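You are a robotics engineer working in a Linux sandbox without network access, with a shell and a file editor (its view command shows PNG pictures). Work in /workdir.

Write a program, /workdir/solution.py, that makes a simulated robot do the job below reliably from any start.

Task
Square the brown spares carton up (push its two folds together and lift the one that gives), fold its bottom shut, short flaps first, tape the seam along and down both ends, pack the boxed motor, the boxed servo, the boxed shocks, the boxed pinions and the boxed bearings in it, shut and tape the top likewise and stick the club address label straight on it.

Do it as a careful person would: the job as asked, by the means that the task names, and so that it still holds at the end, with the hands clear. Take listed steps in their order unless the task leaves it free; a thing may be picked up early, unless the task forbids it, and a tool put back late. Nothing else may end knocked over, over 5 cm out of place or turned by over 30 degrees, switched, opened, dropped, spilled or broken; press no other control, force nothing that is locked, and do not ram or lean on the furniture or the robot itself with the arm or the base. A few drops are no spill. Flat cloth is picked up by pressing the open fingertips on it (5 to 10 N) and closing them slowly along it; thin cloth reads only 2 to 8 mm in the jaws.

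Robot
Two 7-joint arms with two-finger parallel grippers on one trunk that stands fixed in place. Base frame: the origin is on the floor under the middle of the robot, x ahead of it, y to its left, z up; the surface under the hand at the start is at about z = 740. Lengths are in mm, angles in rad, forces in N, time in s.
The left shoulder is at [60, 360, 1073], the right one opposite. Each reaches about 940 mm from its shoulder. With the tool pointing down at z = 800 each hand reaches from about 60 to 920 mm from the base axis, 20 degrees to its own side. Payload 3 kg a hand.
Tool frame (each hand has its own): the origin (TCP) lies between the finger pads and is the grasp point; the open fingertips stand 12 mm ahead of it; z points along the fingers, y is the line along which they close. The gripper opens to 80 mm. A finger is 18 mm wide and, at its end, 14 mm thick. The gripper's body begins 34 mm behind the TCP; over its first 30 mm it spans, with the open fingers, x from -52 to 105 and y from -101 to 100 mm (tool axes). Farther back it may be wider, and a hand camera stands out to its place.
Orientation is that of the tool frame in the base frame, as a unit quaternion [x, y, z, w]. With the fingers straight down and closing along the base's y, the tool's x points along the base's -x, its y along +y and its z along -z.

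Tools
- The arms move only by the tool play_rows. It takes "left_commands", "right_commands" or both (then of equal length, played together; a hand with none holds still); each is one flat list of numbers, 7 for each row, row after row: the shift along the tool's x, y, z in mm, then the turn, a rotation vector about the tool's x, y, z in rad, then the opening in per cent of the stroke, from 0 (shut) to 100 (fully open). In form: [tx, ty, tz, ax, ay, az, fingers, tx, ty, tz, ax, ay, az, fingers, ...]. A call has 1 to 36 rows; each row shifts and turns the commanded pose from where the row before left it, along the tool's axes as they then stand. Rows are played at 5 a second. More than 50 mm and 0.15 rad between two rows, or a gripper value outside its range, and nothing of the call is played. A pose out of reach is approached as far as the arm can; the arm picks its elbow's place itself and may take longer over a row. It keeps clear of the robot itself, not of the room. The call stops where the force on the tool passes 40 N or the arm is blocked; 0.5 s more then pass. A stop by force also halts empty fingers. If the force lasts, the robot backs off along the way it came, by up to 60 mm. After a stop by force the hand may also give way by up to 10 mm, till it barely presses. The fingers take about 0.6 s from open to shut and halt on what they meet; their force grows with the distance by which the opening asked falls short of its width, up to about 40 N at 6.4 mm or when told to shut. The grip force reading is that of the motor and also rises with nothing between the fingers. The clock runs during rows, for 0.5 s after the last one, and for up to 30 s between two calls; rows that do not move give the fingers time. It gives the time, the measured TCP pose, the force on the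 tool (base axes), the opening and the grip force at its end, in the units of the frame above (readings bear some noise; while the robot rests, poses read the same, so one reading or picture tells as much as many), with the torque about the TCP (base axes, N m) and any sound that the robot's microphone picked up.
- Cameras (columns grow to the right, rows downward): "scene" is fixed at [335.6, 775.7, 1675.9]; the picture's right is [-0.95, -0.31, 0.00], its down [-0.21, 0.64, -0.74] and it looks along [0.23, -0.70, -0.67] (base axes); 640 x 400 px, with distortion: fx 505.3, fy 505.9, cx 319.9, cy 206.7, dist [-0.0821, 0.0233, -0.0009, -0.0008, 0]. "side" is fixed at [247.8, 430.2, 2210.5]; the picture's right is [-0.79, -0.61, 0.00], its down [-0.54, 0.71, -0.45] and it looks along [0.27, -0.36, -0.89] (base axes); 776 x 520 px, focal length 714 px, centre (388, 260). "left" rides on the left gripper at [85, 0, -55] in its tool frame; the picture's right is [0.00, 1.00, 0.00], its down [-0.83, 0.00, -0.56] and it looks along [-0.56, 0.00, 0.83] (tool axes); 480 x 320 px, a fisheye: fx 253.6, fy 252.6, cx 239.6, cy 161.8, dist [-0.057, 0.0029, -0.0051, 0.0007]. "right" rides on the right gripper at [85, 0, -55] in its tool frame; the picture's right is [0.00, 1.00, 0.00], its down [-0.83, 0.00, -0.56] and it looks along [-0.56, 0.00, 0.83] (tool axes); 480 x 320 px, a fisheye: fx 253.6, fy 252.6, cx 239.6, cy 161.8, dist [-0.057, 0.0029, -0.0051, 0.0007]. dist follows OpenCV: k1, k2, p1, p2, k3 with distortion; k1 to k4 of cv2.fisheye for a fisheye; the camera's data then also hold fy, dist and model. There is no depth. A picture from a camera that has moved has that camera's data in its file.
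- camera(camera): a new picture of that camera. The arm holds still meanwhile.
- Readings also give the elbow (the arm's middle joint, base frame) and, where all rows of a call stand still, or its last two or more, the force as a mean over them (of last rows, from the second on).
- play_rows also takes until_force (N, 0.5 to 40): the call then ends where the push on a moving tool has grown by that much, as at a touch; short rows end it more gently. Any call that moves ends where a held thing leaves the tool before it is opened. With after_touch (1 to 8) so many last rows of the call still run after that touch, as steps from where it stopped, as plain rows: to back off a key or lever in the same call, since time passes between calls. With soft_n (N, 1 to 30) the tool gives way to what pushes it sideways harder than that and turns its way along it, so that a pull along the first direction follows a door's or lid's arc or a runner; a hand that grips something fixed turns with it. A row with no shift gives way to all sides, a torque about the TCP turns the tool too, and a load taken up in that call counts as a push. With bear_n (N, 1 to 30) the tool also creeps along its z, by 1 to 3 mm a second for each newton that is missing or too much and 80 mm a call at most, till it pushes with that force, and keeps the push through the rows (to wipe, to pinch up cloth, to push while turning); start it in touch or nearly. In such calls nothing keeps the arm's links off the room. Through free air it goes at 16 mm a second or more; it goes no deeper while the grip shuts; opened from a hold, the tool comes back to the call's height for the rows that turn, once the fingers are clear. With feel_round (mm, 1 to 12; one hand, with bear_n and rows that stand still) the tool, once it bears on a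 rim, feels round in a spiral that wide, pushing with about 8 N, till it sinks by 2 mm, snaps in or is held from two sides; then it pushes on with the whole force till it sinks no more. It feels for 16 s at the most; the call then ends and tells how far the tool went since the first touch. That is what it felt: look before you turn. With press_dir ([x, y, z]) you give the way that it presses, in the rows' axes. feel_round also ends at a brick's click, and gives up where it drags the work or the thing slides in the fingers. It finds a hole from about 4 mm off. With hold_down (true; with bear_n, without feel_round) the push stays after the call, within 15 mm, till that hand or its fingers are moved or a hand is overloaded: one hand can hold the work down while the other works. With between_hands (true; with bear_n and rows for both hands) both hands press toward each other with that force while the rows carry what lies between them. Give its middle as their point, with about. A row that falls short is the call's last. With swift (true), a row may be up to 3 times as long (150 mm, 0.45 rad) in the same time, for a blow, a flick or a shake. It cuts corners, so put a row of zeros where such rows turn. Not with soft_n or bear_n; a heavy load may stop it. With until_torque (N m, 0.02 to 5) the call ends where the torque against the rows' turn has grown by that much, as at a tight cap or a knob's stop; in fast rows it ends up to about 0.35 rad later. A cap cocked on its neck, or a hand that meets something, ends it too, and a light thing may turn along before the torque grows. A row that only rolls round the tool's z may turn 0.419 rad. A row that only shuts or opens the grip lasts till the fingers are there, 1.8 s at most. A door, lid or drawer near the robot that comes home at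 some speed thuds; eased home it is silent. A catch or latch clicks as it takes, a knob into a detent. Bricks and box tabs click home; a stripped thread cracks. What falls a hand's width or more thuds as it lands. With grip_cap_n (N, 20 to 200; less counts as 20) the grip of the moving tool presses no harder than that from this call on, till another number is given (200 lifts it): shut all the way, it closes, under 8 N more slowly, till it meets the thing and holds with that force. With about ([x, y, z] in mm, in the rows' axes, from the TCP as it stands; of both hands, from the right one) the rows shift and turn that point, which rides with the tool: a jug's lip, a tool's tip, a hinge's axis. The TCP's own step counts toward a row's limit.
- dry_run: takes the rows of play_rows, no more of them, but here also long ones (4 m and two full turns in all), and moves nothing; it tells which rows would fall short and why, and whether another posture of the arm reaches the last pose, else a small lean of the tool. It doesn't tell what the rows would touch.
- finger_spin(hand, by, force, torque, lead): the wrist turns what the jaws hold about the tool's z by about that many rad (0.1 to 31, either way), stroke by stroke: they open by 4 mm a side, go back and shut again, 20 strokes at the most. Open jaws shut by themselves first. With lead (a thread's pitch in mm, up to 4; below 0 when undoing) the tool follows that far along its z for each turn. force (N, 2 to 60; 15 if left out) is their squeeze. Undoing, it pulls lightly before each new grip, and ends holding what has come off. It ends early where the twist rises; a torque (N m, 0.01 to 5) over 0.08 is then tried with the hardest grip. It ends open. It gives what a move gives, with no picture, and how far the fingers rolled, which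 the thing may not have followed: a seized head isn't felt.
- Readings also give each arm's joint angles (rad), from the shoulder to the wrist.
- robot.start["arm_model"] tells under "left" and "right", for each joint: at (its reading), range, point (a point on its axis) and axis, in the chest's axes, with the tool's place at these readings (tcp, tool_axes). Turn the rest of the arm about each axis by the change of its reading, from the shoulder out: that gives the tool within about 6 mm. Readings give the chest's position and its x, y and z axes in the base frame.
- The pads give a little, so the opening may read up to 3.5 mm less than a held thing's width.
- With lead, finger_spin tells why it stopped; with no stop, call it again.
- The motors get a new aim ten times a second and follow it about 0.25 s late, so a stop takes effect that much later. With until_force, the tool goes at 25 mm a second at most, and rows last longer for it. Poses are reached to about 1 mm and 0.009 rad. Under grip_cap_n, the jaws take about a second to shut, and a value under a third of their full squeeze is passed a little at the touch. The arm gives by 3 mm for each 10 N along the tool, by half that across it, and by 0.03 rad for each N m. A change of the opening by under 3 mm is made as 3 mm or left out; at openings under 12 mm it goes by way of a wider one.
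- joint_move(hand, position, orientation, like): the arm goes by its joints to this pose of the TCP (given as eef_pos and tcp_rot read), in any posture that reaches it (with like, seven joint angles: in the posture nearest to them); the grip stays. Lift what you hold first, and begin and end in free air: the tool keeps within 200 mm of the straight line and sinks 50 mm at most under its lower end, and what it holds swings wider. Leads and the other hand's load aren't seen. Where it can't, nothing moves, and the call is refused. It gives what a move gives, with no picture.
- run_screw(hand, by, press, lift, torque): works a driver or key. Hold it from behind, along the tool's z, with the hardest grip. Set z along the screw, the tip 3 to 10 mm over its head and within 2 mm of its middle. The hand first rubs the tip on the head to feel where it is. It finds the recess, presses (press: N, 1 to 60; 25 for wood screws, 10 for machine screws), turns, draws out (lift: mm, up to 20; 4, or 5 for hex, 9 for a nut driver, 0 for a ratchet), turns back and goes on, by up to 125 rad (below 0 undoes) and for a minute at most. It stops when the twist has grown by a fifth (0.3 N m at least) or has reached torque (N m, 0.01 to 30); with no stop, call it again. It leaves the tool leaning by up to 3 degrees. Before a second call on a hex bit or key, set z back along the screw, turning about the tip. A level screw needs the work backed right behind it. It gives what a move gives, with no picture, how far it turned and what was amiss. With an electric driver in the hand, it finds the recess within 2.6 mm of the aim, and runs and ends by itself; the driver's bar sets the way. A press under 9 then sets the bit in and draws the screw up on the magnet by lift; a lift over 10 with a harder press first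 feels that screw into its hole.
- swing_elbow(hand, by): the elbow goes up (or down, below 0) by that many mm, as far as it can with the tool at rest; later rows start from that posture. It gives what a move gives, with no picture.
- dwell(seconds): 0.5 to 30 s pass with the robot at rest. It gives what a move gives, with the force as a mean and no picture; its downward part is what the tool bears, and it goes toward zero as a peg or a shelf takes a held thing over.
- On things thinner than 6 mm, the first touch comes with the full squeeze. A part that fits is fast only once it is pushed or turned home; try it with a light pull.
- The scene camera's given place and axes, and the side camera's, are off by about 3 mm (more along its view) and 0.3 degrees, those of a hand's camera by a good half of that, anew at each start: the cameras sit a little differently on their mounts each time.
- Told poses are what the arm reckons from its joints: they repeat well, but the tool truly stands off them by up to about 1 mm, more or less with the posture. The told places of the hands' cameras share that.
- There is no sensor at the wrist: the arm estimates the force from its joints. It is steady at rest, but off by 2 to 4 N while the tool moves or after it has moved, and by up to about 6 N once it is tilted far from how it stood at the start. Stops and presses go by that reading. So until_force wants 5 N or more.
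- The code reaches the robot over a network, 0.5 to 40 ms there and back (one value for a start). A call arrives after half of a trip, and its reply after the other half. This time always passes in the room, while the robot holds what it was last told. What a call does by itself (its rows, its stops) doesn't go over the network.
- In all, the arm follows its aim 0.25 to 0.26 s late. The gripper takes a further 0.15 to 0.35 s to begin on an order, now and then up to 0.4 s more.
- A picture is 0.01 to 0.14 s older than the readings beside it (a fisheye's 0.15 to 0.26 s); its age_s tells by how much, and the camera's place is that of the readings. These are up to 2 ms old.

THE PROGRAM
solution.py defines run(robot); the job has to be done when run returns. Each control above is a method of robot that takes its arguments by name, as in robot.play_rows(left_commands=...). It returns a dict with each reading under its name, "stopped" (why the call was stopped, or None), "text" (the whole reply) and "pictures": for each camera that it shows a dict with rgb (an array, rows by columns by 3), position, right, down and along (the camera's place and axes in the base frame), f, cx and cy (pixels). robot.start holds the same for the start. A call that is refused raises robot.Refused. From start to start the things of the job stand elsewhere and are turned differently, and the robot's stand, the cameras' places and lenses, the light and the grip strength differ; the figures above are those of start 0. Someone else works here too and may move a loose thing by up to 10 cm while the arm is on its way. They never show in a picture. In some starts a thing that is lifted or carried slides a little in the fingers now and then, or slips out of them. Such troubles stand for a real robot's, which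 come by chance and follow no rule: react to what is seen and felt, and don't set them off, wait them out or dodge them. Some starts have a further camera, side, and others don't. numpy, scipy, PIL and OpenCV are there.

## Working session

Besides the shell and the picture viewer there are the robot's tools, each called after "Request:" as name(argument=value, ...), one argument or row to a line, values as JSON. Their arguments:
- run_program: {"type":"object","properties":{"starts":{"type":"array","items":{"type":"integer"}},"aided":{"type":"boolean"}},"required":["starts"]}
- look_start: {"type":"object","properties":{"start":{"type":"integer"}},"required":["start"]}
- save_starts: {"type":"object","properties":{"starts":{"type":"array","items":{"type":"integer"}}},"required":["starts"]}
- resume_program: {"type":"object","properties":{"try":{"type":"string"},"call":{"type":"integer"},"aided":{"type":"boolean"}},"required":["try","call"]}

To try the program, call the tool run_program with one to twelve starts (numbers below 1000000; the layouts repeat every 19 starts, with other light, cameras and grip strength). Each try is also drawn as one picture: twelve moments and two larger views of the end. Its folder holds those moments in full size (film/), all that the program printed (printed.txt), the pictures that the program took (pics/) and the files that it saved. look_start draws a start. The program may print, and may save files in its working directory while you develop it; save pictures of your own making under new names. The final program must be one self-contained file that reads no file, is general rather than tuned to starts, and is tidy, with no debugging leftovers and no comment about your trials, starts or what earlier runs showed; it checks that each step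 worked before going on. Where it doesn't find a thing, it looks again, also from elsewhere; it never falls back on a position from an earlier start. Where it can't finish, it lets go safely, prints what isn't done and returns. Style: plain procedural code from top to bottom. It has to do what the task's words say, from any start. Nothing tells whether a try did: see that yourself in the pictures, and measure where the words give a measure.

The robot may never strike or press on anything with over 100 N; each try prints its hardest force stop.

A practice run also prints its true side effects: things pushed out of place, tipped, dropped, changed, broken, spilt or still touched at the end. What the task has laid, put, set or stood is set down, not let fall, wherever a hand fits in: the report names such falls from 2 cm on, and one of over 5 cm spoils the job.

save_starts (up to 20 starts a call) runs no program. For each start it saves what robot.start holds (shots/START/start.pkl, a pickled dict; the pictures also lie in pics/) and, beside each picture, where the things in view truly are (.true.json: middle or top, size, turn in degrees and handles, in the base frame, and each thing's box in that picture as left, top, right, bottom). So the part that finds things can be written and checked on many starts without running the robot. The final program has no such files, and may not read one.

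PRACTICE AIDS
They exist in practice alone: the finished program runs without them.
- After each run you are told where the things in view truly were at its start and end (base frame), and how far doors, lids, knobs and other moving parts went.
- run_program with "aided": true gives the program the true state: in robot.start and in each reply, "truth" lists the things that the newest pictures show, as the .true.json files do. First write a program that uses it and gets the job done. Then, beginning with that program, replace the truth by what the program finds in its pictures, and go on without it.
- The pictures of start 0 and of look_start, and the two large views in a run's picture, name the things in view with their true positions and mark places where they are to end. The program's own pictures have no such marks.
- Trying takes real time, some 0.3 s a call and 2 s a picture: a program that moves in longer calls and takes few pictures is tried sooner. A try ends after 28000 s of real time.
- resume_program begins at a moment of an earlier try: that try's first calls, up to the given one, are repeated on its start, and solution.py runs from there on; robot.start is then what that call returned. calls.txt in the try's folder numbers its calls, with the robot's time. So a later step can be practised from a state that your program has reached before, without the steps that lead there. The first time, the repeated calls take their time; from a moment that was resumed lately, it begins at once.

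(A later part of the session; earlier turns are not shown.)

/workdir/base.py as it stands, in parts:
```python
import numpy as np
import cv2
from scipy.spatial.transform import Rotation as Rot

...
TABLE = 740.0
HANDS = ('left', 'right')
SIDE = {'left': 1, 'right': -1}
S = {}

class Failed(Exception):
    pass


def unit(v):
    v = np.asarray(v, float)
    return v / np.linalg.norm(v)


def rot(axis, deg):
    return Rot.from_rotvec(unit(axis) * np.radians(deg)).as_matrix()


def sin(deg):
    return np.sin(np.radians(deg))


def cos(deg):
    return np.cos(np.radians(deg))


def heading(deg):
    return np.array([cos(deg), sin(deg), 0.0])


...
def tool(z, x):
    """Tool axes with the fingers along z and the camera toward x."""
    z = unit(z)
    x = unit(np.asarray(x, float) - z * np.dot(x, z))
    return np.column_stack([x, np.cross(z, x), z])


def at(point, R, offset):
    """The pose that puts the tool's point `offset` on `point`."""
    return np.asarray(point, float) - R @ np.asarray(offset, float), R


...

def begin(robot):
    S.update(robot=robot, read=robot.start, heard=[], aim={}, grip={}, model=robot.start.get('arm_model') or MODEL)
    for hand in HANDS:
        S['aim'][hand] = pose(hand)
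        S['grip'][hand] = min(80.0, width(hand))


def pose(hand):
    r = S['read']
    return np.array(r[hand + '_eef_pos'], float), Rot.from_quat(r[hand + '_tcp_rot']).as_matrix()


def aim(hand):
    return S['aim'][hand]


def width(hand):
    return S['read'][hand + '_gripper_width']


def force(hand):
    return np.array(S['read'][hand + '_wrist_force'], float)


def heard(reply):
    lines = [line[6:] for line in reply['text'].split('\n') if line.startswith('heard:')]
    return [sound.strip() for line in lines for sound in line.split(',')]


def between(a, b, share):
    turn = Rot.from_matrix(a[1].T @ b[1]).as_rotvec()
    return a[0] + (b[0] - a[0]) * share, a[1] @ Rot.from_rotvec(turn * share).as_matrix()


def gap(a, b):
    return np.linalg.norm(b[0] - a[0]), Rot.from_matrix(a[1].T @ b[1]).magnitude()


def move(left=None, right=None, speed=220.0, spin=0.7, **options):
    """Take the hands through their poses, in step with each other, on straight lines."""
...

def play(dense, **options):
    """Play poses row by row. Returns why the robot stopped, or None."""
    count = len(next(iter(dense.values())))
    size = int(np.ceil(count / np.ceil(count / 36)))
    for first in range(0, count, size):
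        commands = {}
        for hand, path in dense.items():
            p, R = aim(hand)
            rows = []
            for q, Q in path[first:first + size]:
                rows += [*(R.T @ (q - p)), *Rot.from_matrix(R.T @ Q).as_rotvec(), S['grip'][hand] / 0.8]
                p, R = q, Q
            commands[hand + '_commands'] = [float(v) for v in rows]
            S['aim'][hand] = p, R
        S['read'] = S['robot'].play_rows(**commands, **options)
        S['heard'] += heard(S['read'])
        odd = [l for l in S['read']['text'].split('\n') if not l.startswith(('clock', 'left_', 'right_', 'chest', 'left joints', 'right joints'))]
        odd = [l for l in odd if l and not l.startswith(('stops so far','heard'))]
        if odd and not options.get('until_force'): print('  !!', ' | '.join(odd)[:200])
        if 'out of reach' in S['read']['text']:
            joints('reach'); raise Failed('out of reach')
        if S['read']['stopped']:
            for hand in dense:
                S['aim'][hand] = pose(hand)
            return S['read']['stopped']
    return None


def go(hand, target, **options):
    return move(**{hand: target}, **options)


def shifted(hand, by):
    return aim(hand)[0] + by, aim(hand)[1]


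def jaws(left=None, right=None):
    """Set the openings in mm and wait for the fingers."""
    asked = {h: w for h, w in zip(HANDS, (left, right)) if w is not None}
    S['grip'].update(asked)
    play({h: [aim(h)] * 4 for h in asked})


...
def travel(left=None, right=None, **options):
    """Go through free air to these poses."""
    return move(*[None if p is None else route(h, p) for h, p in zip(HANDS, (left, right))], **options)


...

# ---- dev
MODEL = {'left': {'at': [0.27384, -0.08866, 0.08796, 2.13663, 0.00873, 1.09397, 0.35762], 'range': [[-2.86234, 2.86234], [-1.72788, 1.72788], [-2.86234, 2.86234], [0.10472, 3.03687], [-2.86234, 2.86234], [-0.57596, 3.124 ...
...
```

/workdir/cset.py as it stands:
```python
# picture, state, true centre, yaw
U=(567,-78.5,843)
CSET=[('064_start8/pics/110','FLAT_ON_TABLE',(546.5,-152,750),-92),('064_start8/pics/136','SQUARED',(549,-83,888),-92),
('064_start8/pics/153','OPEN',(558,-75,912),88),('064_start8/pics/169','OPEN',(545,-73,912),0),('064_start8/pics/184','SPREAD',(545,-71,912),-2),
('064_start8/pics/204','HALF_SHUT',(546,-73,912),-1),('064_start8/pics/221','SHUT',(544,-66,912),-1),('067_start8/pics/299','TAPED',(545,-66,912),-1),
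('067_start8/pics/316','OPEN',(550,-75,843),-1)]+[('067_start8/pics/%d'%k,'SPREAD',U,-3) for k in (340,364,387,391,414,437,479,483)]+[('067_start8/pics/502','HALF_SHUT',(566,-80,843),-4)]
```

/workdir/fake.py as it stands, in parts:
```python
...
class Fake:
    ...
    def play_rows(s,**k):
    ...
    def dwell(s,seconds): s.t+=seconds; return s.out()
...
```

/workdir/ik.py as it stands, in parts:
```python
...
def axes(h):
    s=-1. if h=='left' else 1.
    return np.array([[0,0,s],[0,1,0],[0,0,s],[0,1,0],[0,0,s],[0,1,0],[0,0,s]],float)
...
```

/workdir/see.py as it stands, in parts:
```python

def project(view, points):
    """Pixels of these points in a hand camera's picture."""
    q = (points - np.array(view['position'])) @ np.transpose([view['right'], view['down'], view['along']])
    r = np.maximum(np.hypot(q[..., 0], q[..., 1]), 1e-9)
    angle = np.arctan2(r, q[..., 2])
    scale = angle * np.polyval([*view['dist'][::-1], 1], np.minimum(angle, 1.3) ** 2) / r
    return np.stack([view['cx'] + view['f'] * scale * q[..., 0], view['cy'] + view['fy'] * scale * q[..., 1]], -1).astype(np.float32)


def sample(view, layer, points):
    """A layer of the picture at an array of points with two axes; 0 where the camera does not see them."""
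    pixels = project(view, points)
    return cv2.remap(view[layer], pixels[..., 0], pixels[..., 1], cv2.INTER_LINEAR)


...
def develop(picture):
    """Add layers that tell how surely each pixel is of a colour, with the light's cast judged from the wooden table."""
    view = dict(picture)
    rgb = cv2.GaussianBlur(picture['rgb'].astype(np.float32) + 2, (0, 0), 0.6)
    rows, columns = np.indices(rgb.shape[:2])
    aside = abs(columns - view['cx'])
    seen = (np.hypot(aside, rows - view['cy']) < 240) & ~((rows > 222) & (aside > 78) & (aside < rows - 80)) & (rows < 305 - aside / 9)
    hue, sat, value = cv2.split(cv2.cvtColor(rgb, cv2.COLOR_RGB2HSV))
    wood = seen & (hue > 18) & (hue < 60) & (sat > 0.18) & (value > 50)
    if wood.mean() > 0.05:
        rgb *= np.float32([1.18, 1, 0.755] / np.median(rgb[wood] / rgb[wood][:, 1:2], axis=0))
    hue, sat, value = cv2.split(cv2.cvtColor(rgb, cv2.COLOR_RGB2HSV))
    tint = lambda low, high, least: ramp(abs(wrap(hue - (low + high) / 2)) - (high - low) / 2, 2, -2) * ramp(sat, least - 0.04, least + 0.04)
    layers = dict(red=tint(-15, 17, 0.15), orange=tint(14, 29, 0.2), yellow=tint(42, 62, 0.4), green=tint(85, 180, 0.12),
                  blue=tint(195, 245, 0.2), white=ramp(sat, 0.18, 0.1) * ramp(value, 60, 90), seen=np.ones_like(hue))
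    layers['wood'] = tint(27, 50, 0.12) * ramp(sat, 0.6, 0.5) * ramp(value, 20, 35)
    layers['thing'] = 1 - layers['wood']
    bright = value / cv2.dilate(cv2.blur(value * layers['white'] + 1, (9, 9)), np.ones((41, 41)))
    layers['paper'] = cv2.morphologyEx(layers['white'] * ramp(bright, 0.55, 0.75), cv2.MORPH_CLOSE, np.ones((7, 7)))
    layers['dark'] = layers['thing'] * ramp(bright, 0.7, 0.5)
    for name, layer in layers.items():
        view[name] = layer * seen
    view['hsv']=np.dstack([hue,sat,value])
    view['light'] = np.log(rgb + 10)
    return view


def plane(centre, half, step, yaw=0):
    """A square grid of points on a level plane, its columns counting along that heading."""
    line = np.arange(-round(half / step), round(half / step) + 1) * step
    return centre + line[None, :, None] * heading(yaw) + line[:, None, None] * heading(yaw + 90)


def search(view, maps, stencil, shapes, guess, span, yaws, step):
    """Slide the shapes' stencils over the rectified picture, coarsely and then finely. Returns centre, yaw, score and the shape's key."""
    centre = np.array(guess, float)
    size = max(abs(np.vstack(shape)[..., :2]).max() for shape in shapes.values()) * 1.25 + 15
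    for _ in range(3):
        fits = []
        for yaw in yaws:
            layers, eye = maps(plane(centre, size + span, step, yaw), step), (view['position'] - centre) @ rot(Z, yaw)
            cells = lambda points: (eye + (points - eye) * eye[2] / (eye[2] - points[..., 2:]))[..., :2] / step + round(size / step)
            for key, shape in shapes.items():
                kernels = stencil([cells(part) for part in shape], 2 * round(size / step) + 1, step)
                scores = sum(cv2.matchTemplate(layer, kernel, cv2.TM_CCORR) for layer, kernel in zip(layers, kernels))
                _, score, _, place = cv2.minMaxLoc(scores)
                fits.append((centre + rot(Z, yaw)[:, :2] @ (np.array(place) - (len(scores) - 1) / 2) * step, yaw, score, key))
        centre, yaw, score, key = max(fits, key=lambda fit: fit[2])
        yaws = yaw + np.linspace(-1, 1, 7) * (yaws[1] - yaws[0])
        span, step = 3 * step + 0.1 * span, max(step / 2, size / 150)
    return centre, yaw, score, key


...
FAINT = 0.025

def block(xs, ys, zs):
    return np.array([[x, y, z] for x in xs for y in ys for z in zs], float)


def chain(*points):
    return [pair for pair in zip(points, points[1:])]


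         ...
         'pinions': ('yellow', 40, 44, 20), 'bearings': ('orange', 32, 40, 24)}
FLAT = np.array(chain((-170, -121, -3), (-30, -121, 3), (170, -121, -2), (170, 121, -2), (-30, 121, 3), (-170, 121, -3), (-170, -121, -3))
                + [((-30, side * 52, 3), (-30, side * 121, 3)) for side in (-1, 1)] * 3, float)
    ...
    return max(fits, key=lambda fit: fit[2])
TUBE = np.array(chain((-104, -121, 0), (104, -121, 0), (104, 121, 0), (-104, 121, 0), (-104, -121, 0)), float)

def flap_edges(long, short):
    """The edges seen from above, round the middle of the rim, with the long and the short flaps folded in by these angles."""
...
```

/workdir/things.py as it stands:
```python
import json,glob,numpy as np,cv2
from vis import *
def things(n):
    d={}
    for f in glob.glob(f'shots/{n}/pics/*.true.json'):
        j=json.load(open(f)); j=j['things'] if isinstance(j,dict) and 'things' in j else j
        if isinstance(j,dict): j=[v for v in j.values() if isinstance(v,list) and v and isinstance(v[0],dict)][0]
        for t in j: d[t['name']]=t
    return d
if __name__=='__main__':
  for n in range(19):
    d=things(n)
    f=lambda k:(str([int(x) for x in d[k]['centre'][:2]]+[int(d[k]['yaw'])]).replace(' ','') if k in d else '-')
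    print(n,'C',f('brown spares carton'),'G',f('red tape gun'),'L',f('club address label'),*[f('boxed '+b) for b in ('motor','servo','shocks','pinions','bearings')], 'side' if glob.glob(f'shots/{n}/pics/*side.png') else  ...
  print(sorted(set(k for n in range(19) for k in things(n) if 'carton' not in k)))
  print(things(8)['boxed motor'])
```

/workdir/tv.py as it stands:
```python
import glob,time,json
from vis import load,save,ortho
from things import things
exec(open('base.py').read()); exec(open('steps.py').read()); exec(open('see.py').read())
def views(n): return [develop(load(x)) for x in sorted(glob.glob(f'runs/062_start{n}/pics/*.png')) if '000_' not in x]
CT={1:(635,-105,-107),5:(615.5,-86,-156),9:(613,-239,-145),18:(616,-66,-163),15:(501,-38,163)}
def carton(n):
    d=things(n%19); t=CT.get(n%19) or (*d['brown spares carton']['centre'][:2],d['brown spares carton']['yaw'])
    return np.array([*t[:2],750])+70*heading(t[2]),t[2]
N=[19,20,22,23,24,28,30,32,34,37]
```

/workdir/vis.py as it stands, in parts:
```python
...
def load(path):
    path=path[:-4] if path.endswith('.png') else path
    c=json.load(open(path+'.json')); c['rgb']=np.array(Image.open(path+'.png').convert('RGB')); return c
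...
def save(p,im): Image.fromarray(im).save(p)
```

```bash
cd /workdir && cat > t3.py <<'E'
from tv import *
from cset import CSET
import sys
from PIL import Image
rows=[]
for k,key in ((3,(0,0)),(13,(-74,-49))):
    f,st,c,y=CSET[k]; v=develop(load('runs/%s_right.png'%f)); c=np.array(c,float); step=1.5
    e=flap_edges(*key); up=e[...,2].mean()*Z
    grid=plane(c+up,240,step,y)
    light, seen = cv2.GaussianBlur(sample(v, 'light', grid), (0, 0), 0.8 / step), sample(v, 'seen', grid) > 0.99
    im=np.uint8(np.clip(np.exp(light)-10,0,255)); ms=[]
    for across in (0,1):
        slope = cv2.Sobel(light, -1, across, 1 - across) / (8 * step)
        strength = (cv2.blur(slope, (2 * round(14 / step) + 1, 1)[::1 - 2 * across]) ** 2).sum(2)
        ms.append(np.uint8(np.dstack([255*seen*strength/(strength+FAINT**2)]*3)))
    eye=(v['position']-c-up)@rot(Z,y)
    for a,b in e-up:
        P=np.linspace(a,b,12); q=(eye+(P-eye)*eye[2]/(eye[2]-P[:,2:]))[:,:2]/step+160
        for m in ms:
            for p in q: cv2.circle(m,tuple(np.int32(np.round(p))),1,(255,0,0),-1)
    rows.append(np.hstack([im]+ms))
Image.fromarray(np.vstack(rows)).resize((1444,963)).save('v/a.png')
E
python3 t3.py
```

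```text
(no output)
```

View /workdir/v/a.png

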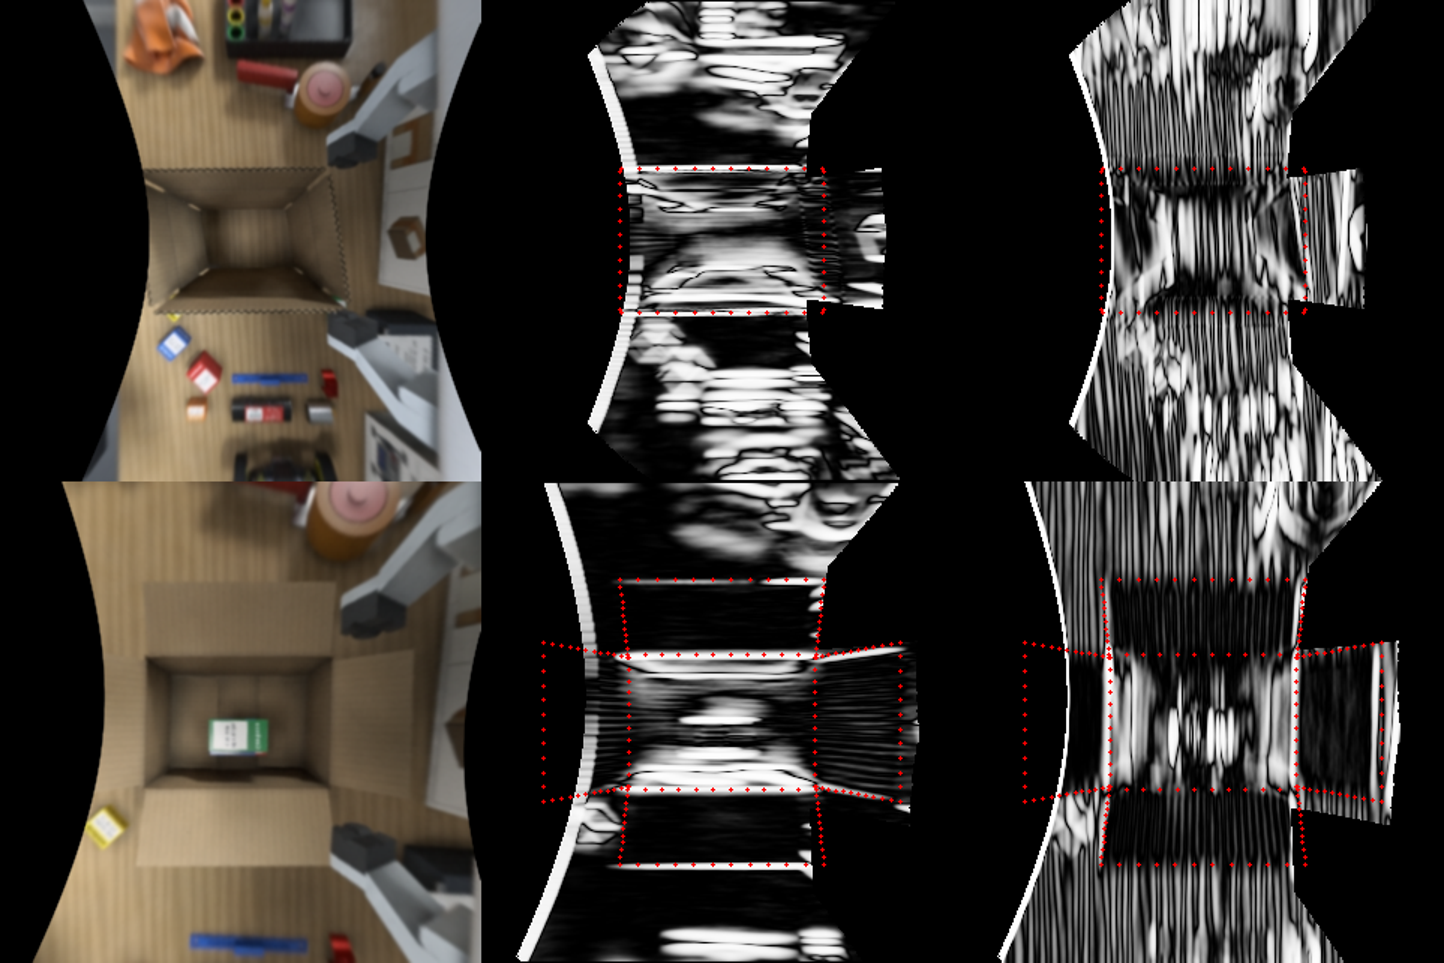

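```bash
cd /workdir && cat > t3.py <<'E'
from tv import *
from cset import CSET
from PIL import Image
vs=[develop(load('runs/%s_right.png'%CSET[k][0])) for k in (3,13,6)]+[views(n)[3] for n in (19,20,22,23,24,28,30,32,37)]
out=[]
for v in vs:
    L=cv2.GaussianBlur(np.log(np.exp(v['light'])-10),(0,0),1.5)
    c=(L[...,0]-L[...,1])-0.45*(L[...,1]-L[...,2])
    out.append(cv2.resize(cv2.applyColorMap(np.uint8(np.clip((c-0.04+0.1)/0.2*255,0,255)),cv2.COLORMAP_JET)[...,::-1]*np.uint8(v['seen'])[...,None],(360,240)))
Image.fromarray(np.vstack([np.hstack(out[i:i+4]) for i in (0,4,8)])).save('v/a.png')
E
python3 t3.py
```

```text
(no output)
```

View /workdir/v/a.png

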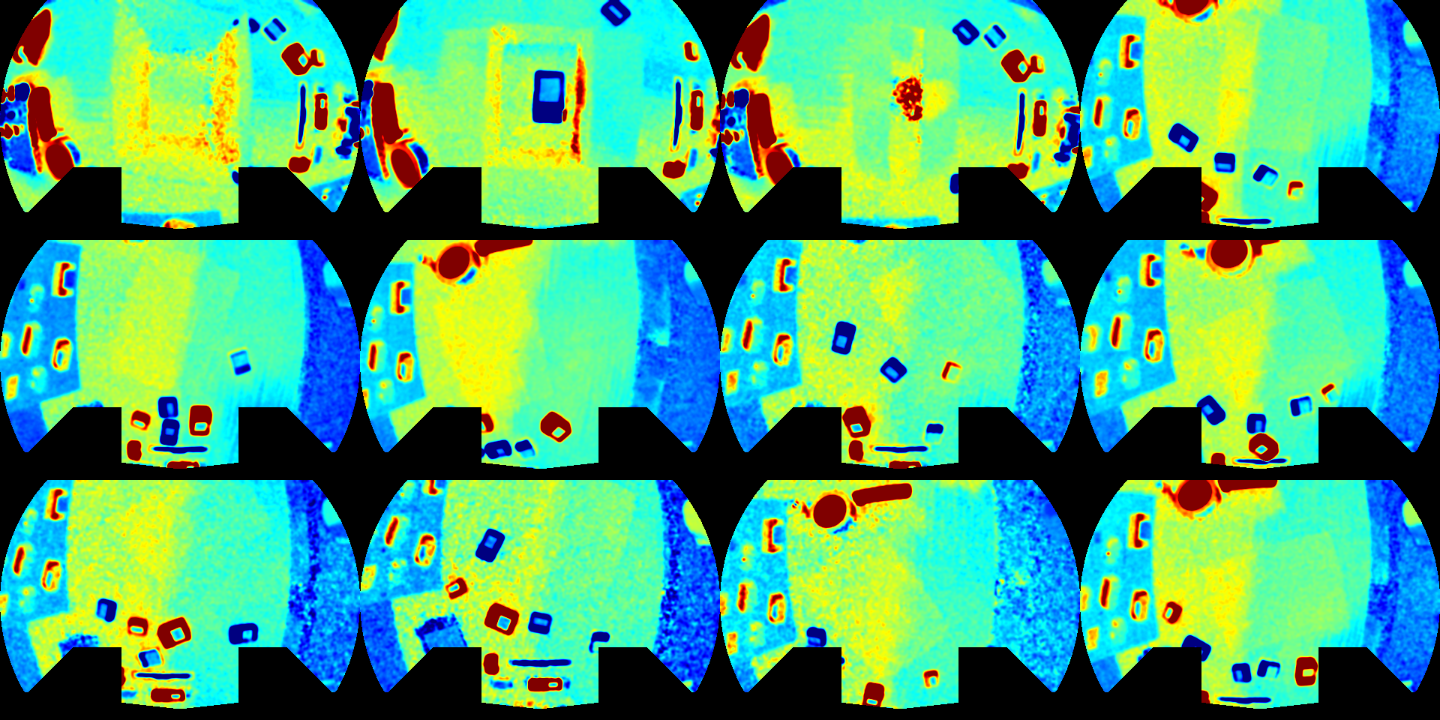

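```bash
cd /workdir && mkdir -p old && cp base.py steps.py see.py plan.py dev.py old/
python3 - <<'E'
s=open('base.py').read()
s=s[:s.index('# ---- dev')].rstrip()+'\n'
s=s.replace('''import numpy as np
import cv2
''','''"""Make up the spares carton, pack the five boxes in it, tape it shut and label it.

Lengths are in mm and angles in degrees. A pose is a point and a matrix whose columns are the tool's axes.
"""
import cv2
import numpy as np
''')
s=s.replace('''class Failed(Exception):
    pass
''','''class Failed(Exception):
    """A step cannot be finished."""


class Missed(Exception):
    """A move did not go as planned, so the hands draw back and the step is tried anew."""


# Geometry
''')
s=s.replace('''def begin(robot):
    S.update(robot=robot, read=robot.start, heard=[], aim={}, grip={}, model=robot.start.get('arm_model') or MODEL)
''','''# Moving the arms

def begin(robot):
    S.update(robot=robot, read=robot.start, heard=[], aim={}, grip={}, model=robot.start.get('arm_model'))
''')
i=s.index('def play('); j=s.index('def go(')
s=s[:i]+'''def play(dense, **options):
    """Play poses row by row. Tells whether a touch that was waited for came; any other stop is a miss."""
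    count = len(next(iter(dense.values())))
    size = int(np.ceil(count / np.ceil(count / 36)))
    for first in range(0, count, size):
        commands = {}
        for hand, path in dense.items():
            p, R = aim(hand)
            rows = []
            for q, Q in path[first:first + size]:
                rows += [*(R.T @ (q - p)), *Rot.from_matrix(R.T @ Q).as_rotvec(), S['grip'][hand] / 0.8]
                p, R = q, Q
            commands[hand + '_commands'] = [float(v) for v in rows]
            S['aim'][hand] = p, R
        S['read'] = reply = S['robot'].play_rows(**commands, **options)
        S['heard'] += heard(reply)
        if reply['stopped']:
            S['aim'] = {hand: pose(hand) for hand in HANDS}
            if 'until_force' in options:
                return True
            raise Missed(reply['stopped'])
        for hand in dense:
            if hand + ' hand out of reach' in reply['text']:
                short, S['aim'][hand] = gap(aim(hand), pose(hand))[0], pose(hand)
                if short > 12:
                    raise Missed('out of reach')
    return False


def wait(seconds):
    S['read'] = S['robot'].dwell(seconds=seconds)


'''+s[j:]
open('base.py','w').write(s)

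s=open('see.py').read()
s=s.replace("\n\ndef project(","\n\n# Seeing\n\ndef project(",1)
s=s.replace("    view['hsv']=np.dstack([hue,sat,value])\n","    view['sat'] = sat\n")
i=s.index('def search('); j=s.index('def block(')
s=s[:i]+'''def search(views, maps, stencil, shapes, guess, span, yaws, step):
    """Slide the shapes' stencils over the rectified pictures, coarsely and then finely. Returns centre, yaw, score and the shape's key."""
    centre = np.array(guess, float)
    size = max(abs(np.vstack(shape)[..., :2]).max() for shape in shapes.values()) * 1.3 + 15
    for _ in range(3):
        fits, middle = [], round(size / step)
        for yaw in yaws:
            R, scores = rot(Z, yaw), dict.fromkeys(shapes, 0)
            for view in views:
                layers, eye = maps(view, plane(centre, size + span, step, yaw), step), (view['position'] - centre) @ R
                for key, shape in shapes.items():
                    cells = [(eye + (part - eye) * eye[2] / (eye[2] - part[..., 2:]))[..., :2] / step + middle for part in shape]
                    for layer, kernel in zip(layers, stencil(cells, 2 * middle + 1, step)):
                        scores[key] = scores[key] + cv2.matchTemplate(layer, kernel, cv2.TM_CCORR) / len(views)
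            for key, table in scores.items():
                _, score, _, place = cv2.minMaxLoc(table)
                fits.append((centre + R[:, :2] @ (np.array(place) - (len(table) - 1) / 2) * step, yaw, score, key))
        fits.sort(key=lambda fit: -fit[2])
        centre, yaw = fits[0][:2]
        shapes = {fit[3]: shapes[fit[3]] for fit in fits[:12]}
        yaws = yaw + np.linspace(-1, 1, 7) * (yaws[1] - yaws[0])
        span, step = 3 * step + 0.1 * span, max(step / 2, size / 150)
    return fits[0]


def fit_solid(view, colours, parts, guess, span, yaws, others=0.6):
    """Fit the silhouette of convex parts, given round the guess, to the pixels of these colours."""
    def maps(view, grid, step):
        return [np.clip(sum(sample(view, colour, grid) for colour in colours), others * sample(view, 'thing', grid), 1)]

    def stencil(parts, side, step):
        inside = np.zeros((side, side), np.uint8)
        for part in parts:
            cv2.fillConvexPoly(inside, cv2.convexHull(np.int32(np.round(16 * part))), 1, shift=4)
        ring = (cv2.distanceTransform(1 - inside, cv2.DIST_L2, 3) < 9 / step) - inside
        return [np.float32((inside - ring.astype(float)) / inside.sum())]

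    return search([view], maps, stencil, {0: parts}, guess, span, yaws, 2.0)[:3]


def line_maps(view, grid, step):
    """How surely a straight line runs through each cell along the grid's rows, and along its columns."""
    light = cv2.GaussianBlur(sample(view, 'light', grid), (0, 0), 0.8 / step)
    seen = cv2.erode(np.float32(sample(view, 'seen', grid) > 0.99), np.ones((5, 5)))[..., None]
    maps = []
    for across in (0, 1):
        slope = seen * cv2.Sobel(light, -1, across, 1 - across) / (8 * step)
        strength = (cv2.blur(slope, (2 * round(ALONG / step) + 1, 1)[::1 - 2 * across]) ** 2).sum(2)
        maps.append(cv2.GaussianBlur(strength / (strength + FAINT ** 2), (0, 0), 1.0))
    return maps
FAINT, ALONG = 0.03, 10


def line_stencil(edges, side, step):
    """Weights that are high on the edges and low beside them."""
    kernels = np.zeros((2, side, side), np.float32)
    for a, b in edges:
        cells = np.clip(np.round(np.linspace(a, b, int(np.linalg.norm(b - a)) + 2)).astype(int), 0, side - 1)
        np.add.at(kernels[np.argmax(abs(b - a))], (cells[:, 1], cells[:, 0]), 1)
    return [(kernel - cv2.blur(kernel, (2 * round(12 / step) + 1,) * 2)) / kernels.sum() for kernel in kernels]


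'''+s[j:]
s=s[:s.index('FLAT = np.array(')]+s[s.index('GUN = ['):s.index('TUBE = np')]
s+='''

FLAT, TUBE, ON_FLAPS, UPRIGHT = 750, 888, 912, 843
FLAP = 70


def carton_edges(top, long, short, shear):
    """The carton's edges that show from above, for the height of its top or rim, the angles of its flaps (90 is shut) and its skew."""
    outline = lambda x, y, z: chain((-x, -y, z), (x, -y, z), (x, y, z), (-x, y, z), (-x, -y, z))
    if top == FLAT:
        edges = chain((-170, -121, -3), (-30, -121, 3), (170, -121, -2), (170, 121, -2), (-30, 121, 3), (-170, 121, -3), (-170, -121, -3))
        edges += [((-30, side * 52, 3), (-30, side * 121, 3)) for side in (-1, 1)] * 3
    elif top == TUBE:
        edges = outline(104, 121, 0)
    elif long == 90:
        edges = outline(103, 73, 2) + [((-103, y, 2), (103, y, 2)) for y in (-24, 24)]
    else:
        edges, slit = [], min(70, 85 - FLAP * sin(long))
        for out, half, wide, sunk, angle in [(s * Y, 72, 100, 0, long) for s in (1, -1)] + [(s * X, 102, 70, 4, short) for s in (1, -1)]:
            hinge, side = half * out - sunk * Z, np.cross(Z, out)
            tip = hinge + (FLAP + sunk / 2) * (Z * cos(angle) - out * sin(angle))
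            edges += chain(tip + slit * side, tip - slit * side) * 2 if sunk and long > 20 else chain(tip + wide * side, tip - wide * side)
            if abs(angle) > 35:
                edges += [(hinge + s * wide * side, tip + s * wide * side) for s in (1, -1)]
            if abs(angle) > 15:
                edges += chain(*[hinge + np.sign(angle) * out + s * wide * side for s in (1, -1)])
    edges = np.array(edges, float)
    return edges + edges[..., 1:2] * sin(shear) * X + top * Z


def states(top, longs=(0,), shorts=(0,), shears=(0,)):
    return [(top, long, short, shear) for long in longs for short in shorts for shear in shears]


def fit_carton(views, candidates, near, span, yaws):
    """The middle of the carton's top, its yaw, the score and the likeliest of these states."""
    shapes = {state: carton_edges(*state) for state in candidates}
    level = np.mean([edges[..., 2].mean() for edges in shapes.values()])
    shapes = {state: edges - level * Z for state, edges in shapes.items()}
    centre, yaw, score, state = search(views, line_maps, line_stencil, shapes, [*near[:2], level], span, yaws, 3.0)
    return np.array([*centre[:2], state[0]]), yaw, score, state
'''
open('see.py','w').write(s)
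E
cat > steps.py <<'E'


# Working the carton

def pusher(hinge, out, lean, reach, up):
    """Fingertips `reach` outside a hinge and `up` above it, the hand leaning outward."""
    R = tool(-Z * cos(lean) - out * sin(lean), out)
    return at(hinge + reach * out + up * Z, R, [0, 0, 12])


def on_flap(hinge, out, lean, angle, radius, face=1):
    """Fingertips on a flap that is folded inward by `angle`; face 1 is its outside, -1 its inside."""
    if face > 0 and angle + lean < 0:
        # The flap leans out farther than the fingers do, so its edge rests against their sides.
        past = FLAP - radius
        return pusher(hinge, out, lean, -FLAP * sin(angle) - past * sin(lean) + 11 * cos(lean),
                      FLAP * cos(angle) - past * cos(lean) - 11 * sin(lean))
    off = face * (2 + 9 * abs(cos(angle + lean)))
    return pusher(hinge, out, lean, -radius * sin(angle) + off * cos(angle), radius * cos(angle) + off * sin(angle))


def both(make, outs, rows, **options):
    return move(*[[make(out, *row) for row in rows] for out in outs], **options)


def around(top, left, right):
    """Both hands high on their own sides of the carton, at these headings from it."""
    travel(pusher(top, heading(left), 12, 230, 190), pusher(top, heading(right), 12, 230, 190))


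def squeeze(left, right, across, speed):
    """Close both hands on the carton along a line, and make sure that they feel it between them."""
    before = (force('left') - force('right')) @ across
    move(left, right, speed=speed)
    if (force('left') - force('right')) @ across - before < 8:
        raise Missed('the carton is not between the hands')


def slide_flat(centre, turn, goal):
    """Press on the flat carton with both hands, slide it to the goal and turn it there."""
    poses = lambda shift, share, up: [pusher(centre + (goal - centre) * shift, heading(SIDE[hand] * 90 + turn * (share - 0.5)), 12, 75, up)
                                      for hand in HANDS]
    S['grip'].update(left=20, right=20)
    travel(*poses(0, 0, 200))
    move(*poses(0, 0, 20), speed=150)
    move(*poses(0, 0, -3), speed=30)
    move(*zip(*[poses(1, share, -3) for share in np.linspace(0, 1, 9)]), speed=70, spin=0.4)
    move(*poses(1, 1, 15), speed=40)


def square_up(centre, u):
    """Push the folds together and lift the one toward u, which gives; bend the tube past square, since it springs back."""
    base = (centre - 70 * u) * [1, 1, 0] + TABLE * Z
    corner = [-9, 0, 12]

    def stay(t):
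        lean = np.interp(t, [0, 35, 75], [10, 10, 24])
        inward = np.interp(t, [0, 15, 35, 70, 82, 90, 100], [6, 6, 1, -3, -3, -18, -45])
        return at(base + (inward - 100) * u + (0.5 + 18 * sin(lean)) * Z, tool(-Z * cos(lean) + u * sin(lean), -u), corner)

    def give(t, up=0):
        inward = np.interp(t, [0, 15, 35, 80], [6, 6, 2, 0])
        sink = np.interp(t, [0, 30, 70, 81, 98, 112, 130], [-0.5, 0, 3, 11, 11, 5, 3])
        fold = base + 100 * u + 4.5 * Z + (140 - sink) * (cos(t) * u + sin(t) * Z)
        return at(fold - inward * u + up * Z, tool(-Z * cos(10) - u * sin(10), u), corner)

    beside = lambda up: [(p + side * 13 * u + up * Z, R) for side, (p, R) in ((-1, stay(2)), (1, give(2)))]
    S['grip'].update(left=48, right=48)
    around(base + 100 * Z, 90, -90)
    move(*beside(90))
    move(*beside(0), speed=100)
    squeeze(stay(2), give(2), -u, 15)
    for angles, speed in ((range(2, 21, 2), 20), (range(20, 101, 2), 45)):
        move([stay(t) for t in angles], [give(t) for t in angles], speed=speed)
    move(left=[shifted('left', 60 * Z - 20 * u), shifted('left', 120 * Z - 120 * u)], speed=120)
    move(right=[give(t) for t in range(100, 133, 2)], speed=60)
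    wait(20)
    move(right=[give(t) for t in range(132, 119, -2)], speed=60)
    move(right=[give(t, 0.3 * (120 - t)) for t in range(120, 89, -2)], speed=40)
    move(right=shifted('right', 40 * Z), speed=60)


def roll_over(middle, across, half, end, rolls, tilts, lifts):
    """Squeeze the carton between both hands, `across` leading to the left one, lift it and roll it about that line."""
    def poses(share, inward, up):
        x = rot(across, np.interp(share, [0, 1], rolls)) @ Z
        tilt = np.interp(share, np.linspace(0, 1, len(tilts)), tilts)
        centre = middle + (end - middle) * share + up * Z + 12 * sin(tilt) * x
        reach = half - inward + 12 * cos(tilt) + 9 * abs(sin(tilt))
        return [(centre + SIDE[hand] * reach * across, tool(-SIDE[hand] * across * cos(tilt) - x * sin(tilt), x)) for hand in HANDS]

    S['grip'].update(left=50, right=50)
    travel(*poses(0, -55, 190))
    move(*poses(0, -31, 0), speed=130)
    squeeze(*poses(0, 5, 0), across, 30)
    move(*poses(0, 5, lifts[0]), speed=50)
    move(*zip(*[poses(share, 5, np.interp(share, [0, 0.3, 0.6, 1], lifts)) for share in np.linspace(0, 1, 19)]), speed=80, spin=0.5)
    move(*poses(1, 5, 0), speed=25)
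    move(*poses(1, -20, 0), speed=50)
    move(*poses(1, -65, 90))


def turn_carton(top, a, end):
    """Pinch the far long flap and draw the standing carton round till its seam points ahead."""
    by = np.degrees(np.arctan2(a[1], -a[0]))

    def grip(share, up):
        along = rot(Z, by * share) @ a
        return top + (end - top) * share + 72 * np.cross(along, Z) + (54 + up) * Z, tool(-Z, along)

    S['grip'].update(left=40)
    travel(left=grip(0, 60))
    move(left=grip(0, 0), speed=100)
    jaws(left=0)
    if width('left') < 1:
        raise Missed('no flap is in the fingers')
    move(left=[grip(share, 1) for share in np.linspace(0, 1, 13)], speed=80, spin=0.5)
    jaws(left=40)
    move(left=grip(1, 60))


def spread(rim, out, half, opening, most, seconds):
    """Bend two opposite flaps outward, the left hand's one toward `out`."""
    outs, inner = (out, -out), 28 if half < 80 else 16
    free = lambda o, reach, up: pusher(rim + half * o, o, inner if reach < 0 else 15, reach, up)
    flap = lambda o, angle: on_flap(rim + half * o, o, np.interp(angle, [-70, -15], [10, inner]), angle, 55, -1)
    S['grip'].update(left=opening, right=opening)
    travel(*[free(o, -25, 100) for o in outs])
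    both(free, outs, [(-25, 50)], speed=80)
    both(flap, outs, [(t,) for t in range(-15, -most - 1, -10)], speed=60)
    wait(seconds)
    both(flap, outs, [(t,) for t in range(10 - most, -24, 10)], speed=80)
    both(free, outs, [(5, 110)], speed=120)


def fold_short(top, a):
    """Fold both short flaps well past level, since they spring back."""
    outs = (-a, a)
    free = lambda o, reach, up: pusher(top + 102 * o - 4 * Z, o, 3 if reach else 18, reach, up)
    flap = lambda o, angle: on_flap(top + 102 * o - 4 * Z, o, np.interp(angle, [-70, 0, 70, 100, 150], [3, 8, 22, 22, 17]), angle,
                                    np.interp(angle, [0, 70, 130], [52, 42, 36]))
    S['grip'].update(left=60, right=60)
    around(top, 135, -45)
    travel(*[free(o, 86, 95) for o in outs])
    both(free, outs, [(86, 6)], speed=100)
    both(flap, outs, [(t,) for t in range(-70, 91, 10)], speed=60)
    both(flap, outs, [(t,) for t in range(90, 151, 10)], speed=40)
    wait(12)
    both(flap, outs, [(t,) for t in range(150, 49, -10)], speed=50)
    both(free, outs, [(0, 110)], speed=120)
    around(top, 135, -45)


def fold_long(top, b, loaded):
    """Flaps that are spread wide are scooped up from below; that would lift the empty carton, whose flaps get a level push."""
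    outs, lean = (b, -b), 30 if loaded else 12
    free = lambda o, reach, up: pusher(top + 72 * o, o, lean, reach, up)
    flap = lambda o, angle: on_flap(top + 72 * o, o, np.interp(angle, [0, 60], [lean, 35]), angle, 43)
    S['grip'].update(left=80, right=80)
    travel(*[free(o, 100 if loaded else 78, 110) for o in outs])
    if loaded:
        both(free, outs, [(95, -25)], speed=100)
        both(flap, outs, [(t,) for t in range(-88, 0, 8)], speed=60)
    else:
        both(free, outs, [(78, 32)], speed=100)
        both(free, outs, [(30, 38)], speed=60)
    both(flap, outs, [(t,) for t in range(0, 93, 4)], speed=50)
    wait(10)
    both(flap, outs, [(t,) for t in range(90, 19, -10)], speed=60)
    both(free, outs, [(20, 110)], speed=120)


# Taping. The gun's x runs from its handle to its nose, and its z is up as it lies on the table.

GUN_GRIP = np.array([-35.0, -18.0, 2.0]), tool([-sin(15), 0, -cos(15)], -X)
ROLLER = np.array([141.5, -51.0, 0.0])


def gun_pose(point, a, lean):
    """The hand's pose that has the roller's middle at a point and the handle leaning back against a."""
    gx, gy = a * sin(lean) - Z * cos(lean), a * cos(lean) + Z * sin(lean)
    G = np.column_stack([gx, gy, np.cross(gx, gy)])
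    return point + G @ (GUN_GRIP[0] - ROLLER), G @ GUN_GRIP[1]


def gun_raised(centre, yaw, share):
    """The hand's pose with the gun turned that share of the way to upright, its nose drawn back along the table."""
    nose, flat = np.array([141.5, -51.0, -27.0]), rot(Z, yaw)
    upright = gun_pose(Z, X, 0)[1] @ GUN_GRIP[1].T
    G = between((Z, flat), (Z, upright), share)[1]
    spot = np.array([*centre[:2], 767.0]) + flat @ (nose + 3 * X) + [-330 * share, 80 * share, 12 * np.hypot(*G[2, :2]) + min(30 * share, 1.5)]
    return spot + G @ (GUN_GRIP[0] - nose), G @ GUN_GRIP[1]


def gun_carried(centre):
    return gun_pose(np.array([centre[0] - 90, centre[1] + 70, 900]), X, 0)


def has_gun():
    return S['grip']['right'] == 0 and 17 < width('right') < 30


def take_gun(centre, yaw):
    """Grip the handle hard against the roll, and stand the gun on its nose so that its weight cannot twist it in the jaws."""
    p, R = gun_raised(centre, yaw, 0)
    behind = p - 13 * heading(yaw)
    S['grip'].update(right=44)
    travel(right=(behind + 200 * Z, R))
    move(right=(behind + 45 * Z, R), speed=150)
    if move(right=(behind, R), speed=25, until_force=12):
        raise Missed('something is under the fingers')
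    move(right=(p, R), speed=40)
    jaws(right=0)
    if not has_gun():
        raise Missed('the tape gun is not in the fingers')
    move(right=[gun_raised(centre, yaw, share) for share in np.linspace(0, 0.6, 13)], speed=100, spin=0.4)
    move(right=gun_carried(centre), speed=150)


def put_gun(centre, yaw):
    travel(right=gun_carried(centre))
    move(right=gun_raised(centre, yaw, 0.6), speed=120)
    move(right=[gun_raised(centre, yaw, share) for share in np.linspace(0.6, 0, 13)], speed=100, spin=0.4)
    jaws(right=44)
    move(right=shifted('right', -8 * heading(yaw)), speed=60)
    move(right=shifted('right', 200 * Z))


def tape_wall(edge, out, a, lean, first, last, press):
    """Press the roller on an end wall until the tape is heard to come off the roll, and roll on along the wall."""
    roller = lambda depth, press: gun_pose(edge - depth * Z + (12 - press) * out, a, lean)
    S['heard'] = []
    for press in press + 1.5 * np.arange(10):
        move(right=roller(first, press), speed=40)
        if 'rip' in S['heard']:
            return move(right=[roller(first, press + 1), roller(last, press + 2.5)], speed=12)
    raise Missed('the tape does not take on an end wall')


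def tape(top, a):
    """Roll the tape up the far wall, along the seam and down the near wall, while the left hand holds the flaps down."""
    b, face = np.cross(Z, a), top + 2 * Z
    roller = lambda along, up, lean: gun_pose(face + along * a + up * Z, a, lean)
    across = lambda up: pusher(top - 78 * a, -a, 20, 0, up)
    beside = lambda reach, up: pusher(top + 58 * b, b, 40, reach, up)
    S['grip'].update(left=60)
    travel(left=across(90))
    free = force('left')[2]
    move(left=[across(50), across(-3)], speed=50)
    if force('left')[2] - free < 7:
        raise Missed('the flaps are not under the hand')
    travel(right=roller(130, 70, -15))
    move(right=[roller(128, 0, -35), roller(125, -46, -42)], speed=80)
    tape_wall(face + 104 * a, a, a, -42, 44, 6, 0)
    move(right=[roller(104 + 14 * cos(t), 14 * sin(t), t * 0.52 - 42) for t in range(0, 91, 15)] + [roller(92, 16, 5)], speed=60)
    free, up = force('right')[2], 14.0
    for _ in range(8):
        move(right=roller(90, up, 5), speed=20)
        push = force('right')[2] - free
        up -= np.clip((9 - push) / 2.4, -3, 2.5)
        if push > 5:
            break
    move(right=roller(25, up, 5), speed=40)
    move(left=shifted('left', 25 * Z), speed=60)
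    move(left=shifted('left', 50 * Z + 120 * b - 20 * a))
    travel(left=beside(30, 60))
    move(left=[beside(0, 25), beside(0, -1)], speed=40)
    move(right=roller(-98, up, 5), speed=40)
    radius = up + 3.5
    move(right=[roller(-104 - radius * sin(t), radius * cos(t), 5 + t * 0.77) for t in range(0, 91, 15)], speed=80)
    tape_wall(face - 104 * a, -a, a, 75, 7, 44, 18 - radius)
    move(right=roller(-102 - radius, -60, 45), speed=60)
    move(right=[roller(-102 - radius, -60, 35), roller(-102 - radius, -44, 38)], speed=25)
    move(right=[roller(-145, -40, 38), roller(-145, 70, 20)], speed=120)
    move(left=shifted('left', 25 * Z), speed=60)
    move(left=shifted('left', 60 * Z + 100 * b))


# Labelling

def peel_label(middle, along):
    """Pinch the end of the label that stands out over its feeder and peel it off."""
    R = tool(along * cos(45) - Z * sin(45), np.cross(Z, along))
    tips = lambda depth, up: at(middle + (depth - 57) * along + up * Z, R, [0, 0, 12])
    S['grip'].update(left=40)
    travel(left=tips(-40, 150))
    move(left=[tips(-25, 0), tips(19, 0)], speed=80)
    move(left=tips(19, 5), speed=30)
    jaws(left=0)
    move(left=[tips(19, 15), tips(15, 40), tips(10, 80)], speed=30)
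    move(left=tips(-20, 180), speed=80)


def stick_label(top, yaw):
    """Set the label's far edge down, lower it flat, hold it with the other hand while letting go, and dab it down."""
    a, b = heading(yaw), heading(yaw + 90)
    spot = top + 28 * b + 2.5 * Z
    R = tool(a * cos(45) - Z * sin(45), b)
    held = lambda angle, up: at(spot + 57 * a + 94 * (Z * sin(angle) - a * cos(angle)) + up * Z, R, [0, 0, 12])
    press = lambda along, up: pusher(spot + along * a, a, 28, 0, up + 4)
    S['grip'].update(right=40)
    travel(left=held(56, 60), speed=120)
    move(left=[held(angle, 0) for angle in np.linspace(56, 9, 13)], speed=30)
    travel(right=pusher(spot + 120 * a - 120 * b, heading(yaw - 45), 15, 0, 120))
    travel(right=press(44, 40))
    move(right=press(44, -3), speed=30)
    S['grip'].update(left=14)
    move(left=shifted('left', 5 * Z + 4 * a), speed=10)
    jaws(left=14)
    move(left=shifted('left', 5 * Z - 40 * a), speed=20)
    move(left=shifted('left', 60 * Z - 80 * a), speed=80)
    for along in (22, 0, -22, -44):
        move(right=[shifted('right', 12 * Z), press(along, 9)], speed=80)
        move(right=press(along, -4), speed=30)
    move(right=press(-44, 60), speed=60)
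E
grep -n "width" runs/0{17,18,19,2[0-5]}_start8/printed.txt | head; grep -n "left_gripper_width" runs/064_start8/calls.txt | head -2
```

```text
(no output)
```

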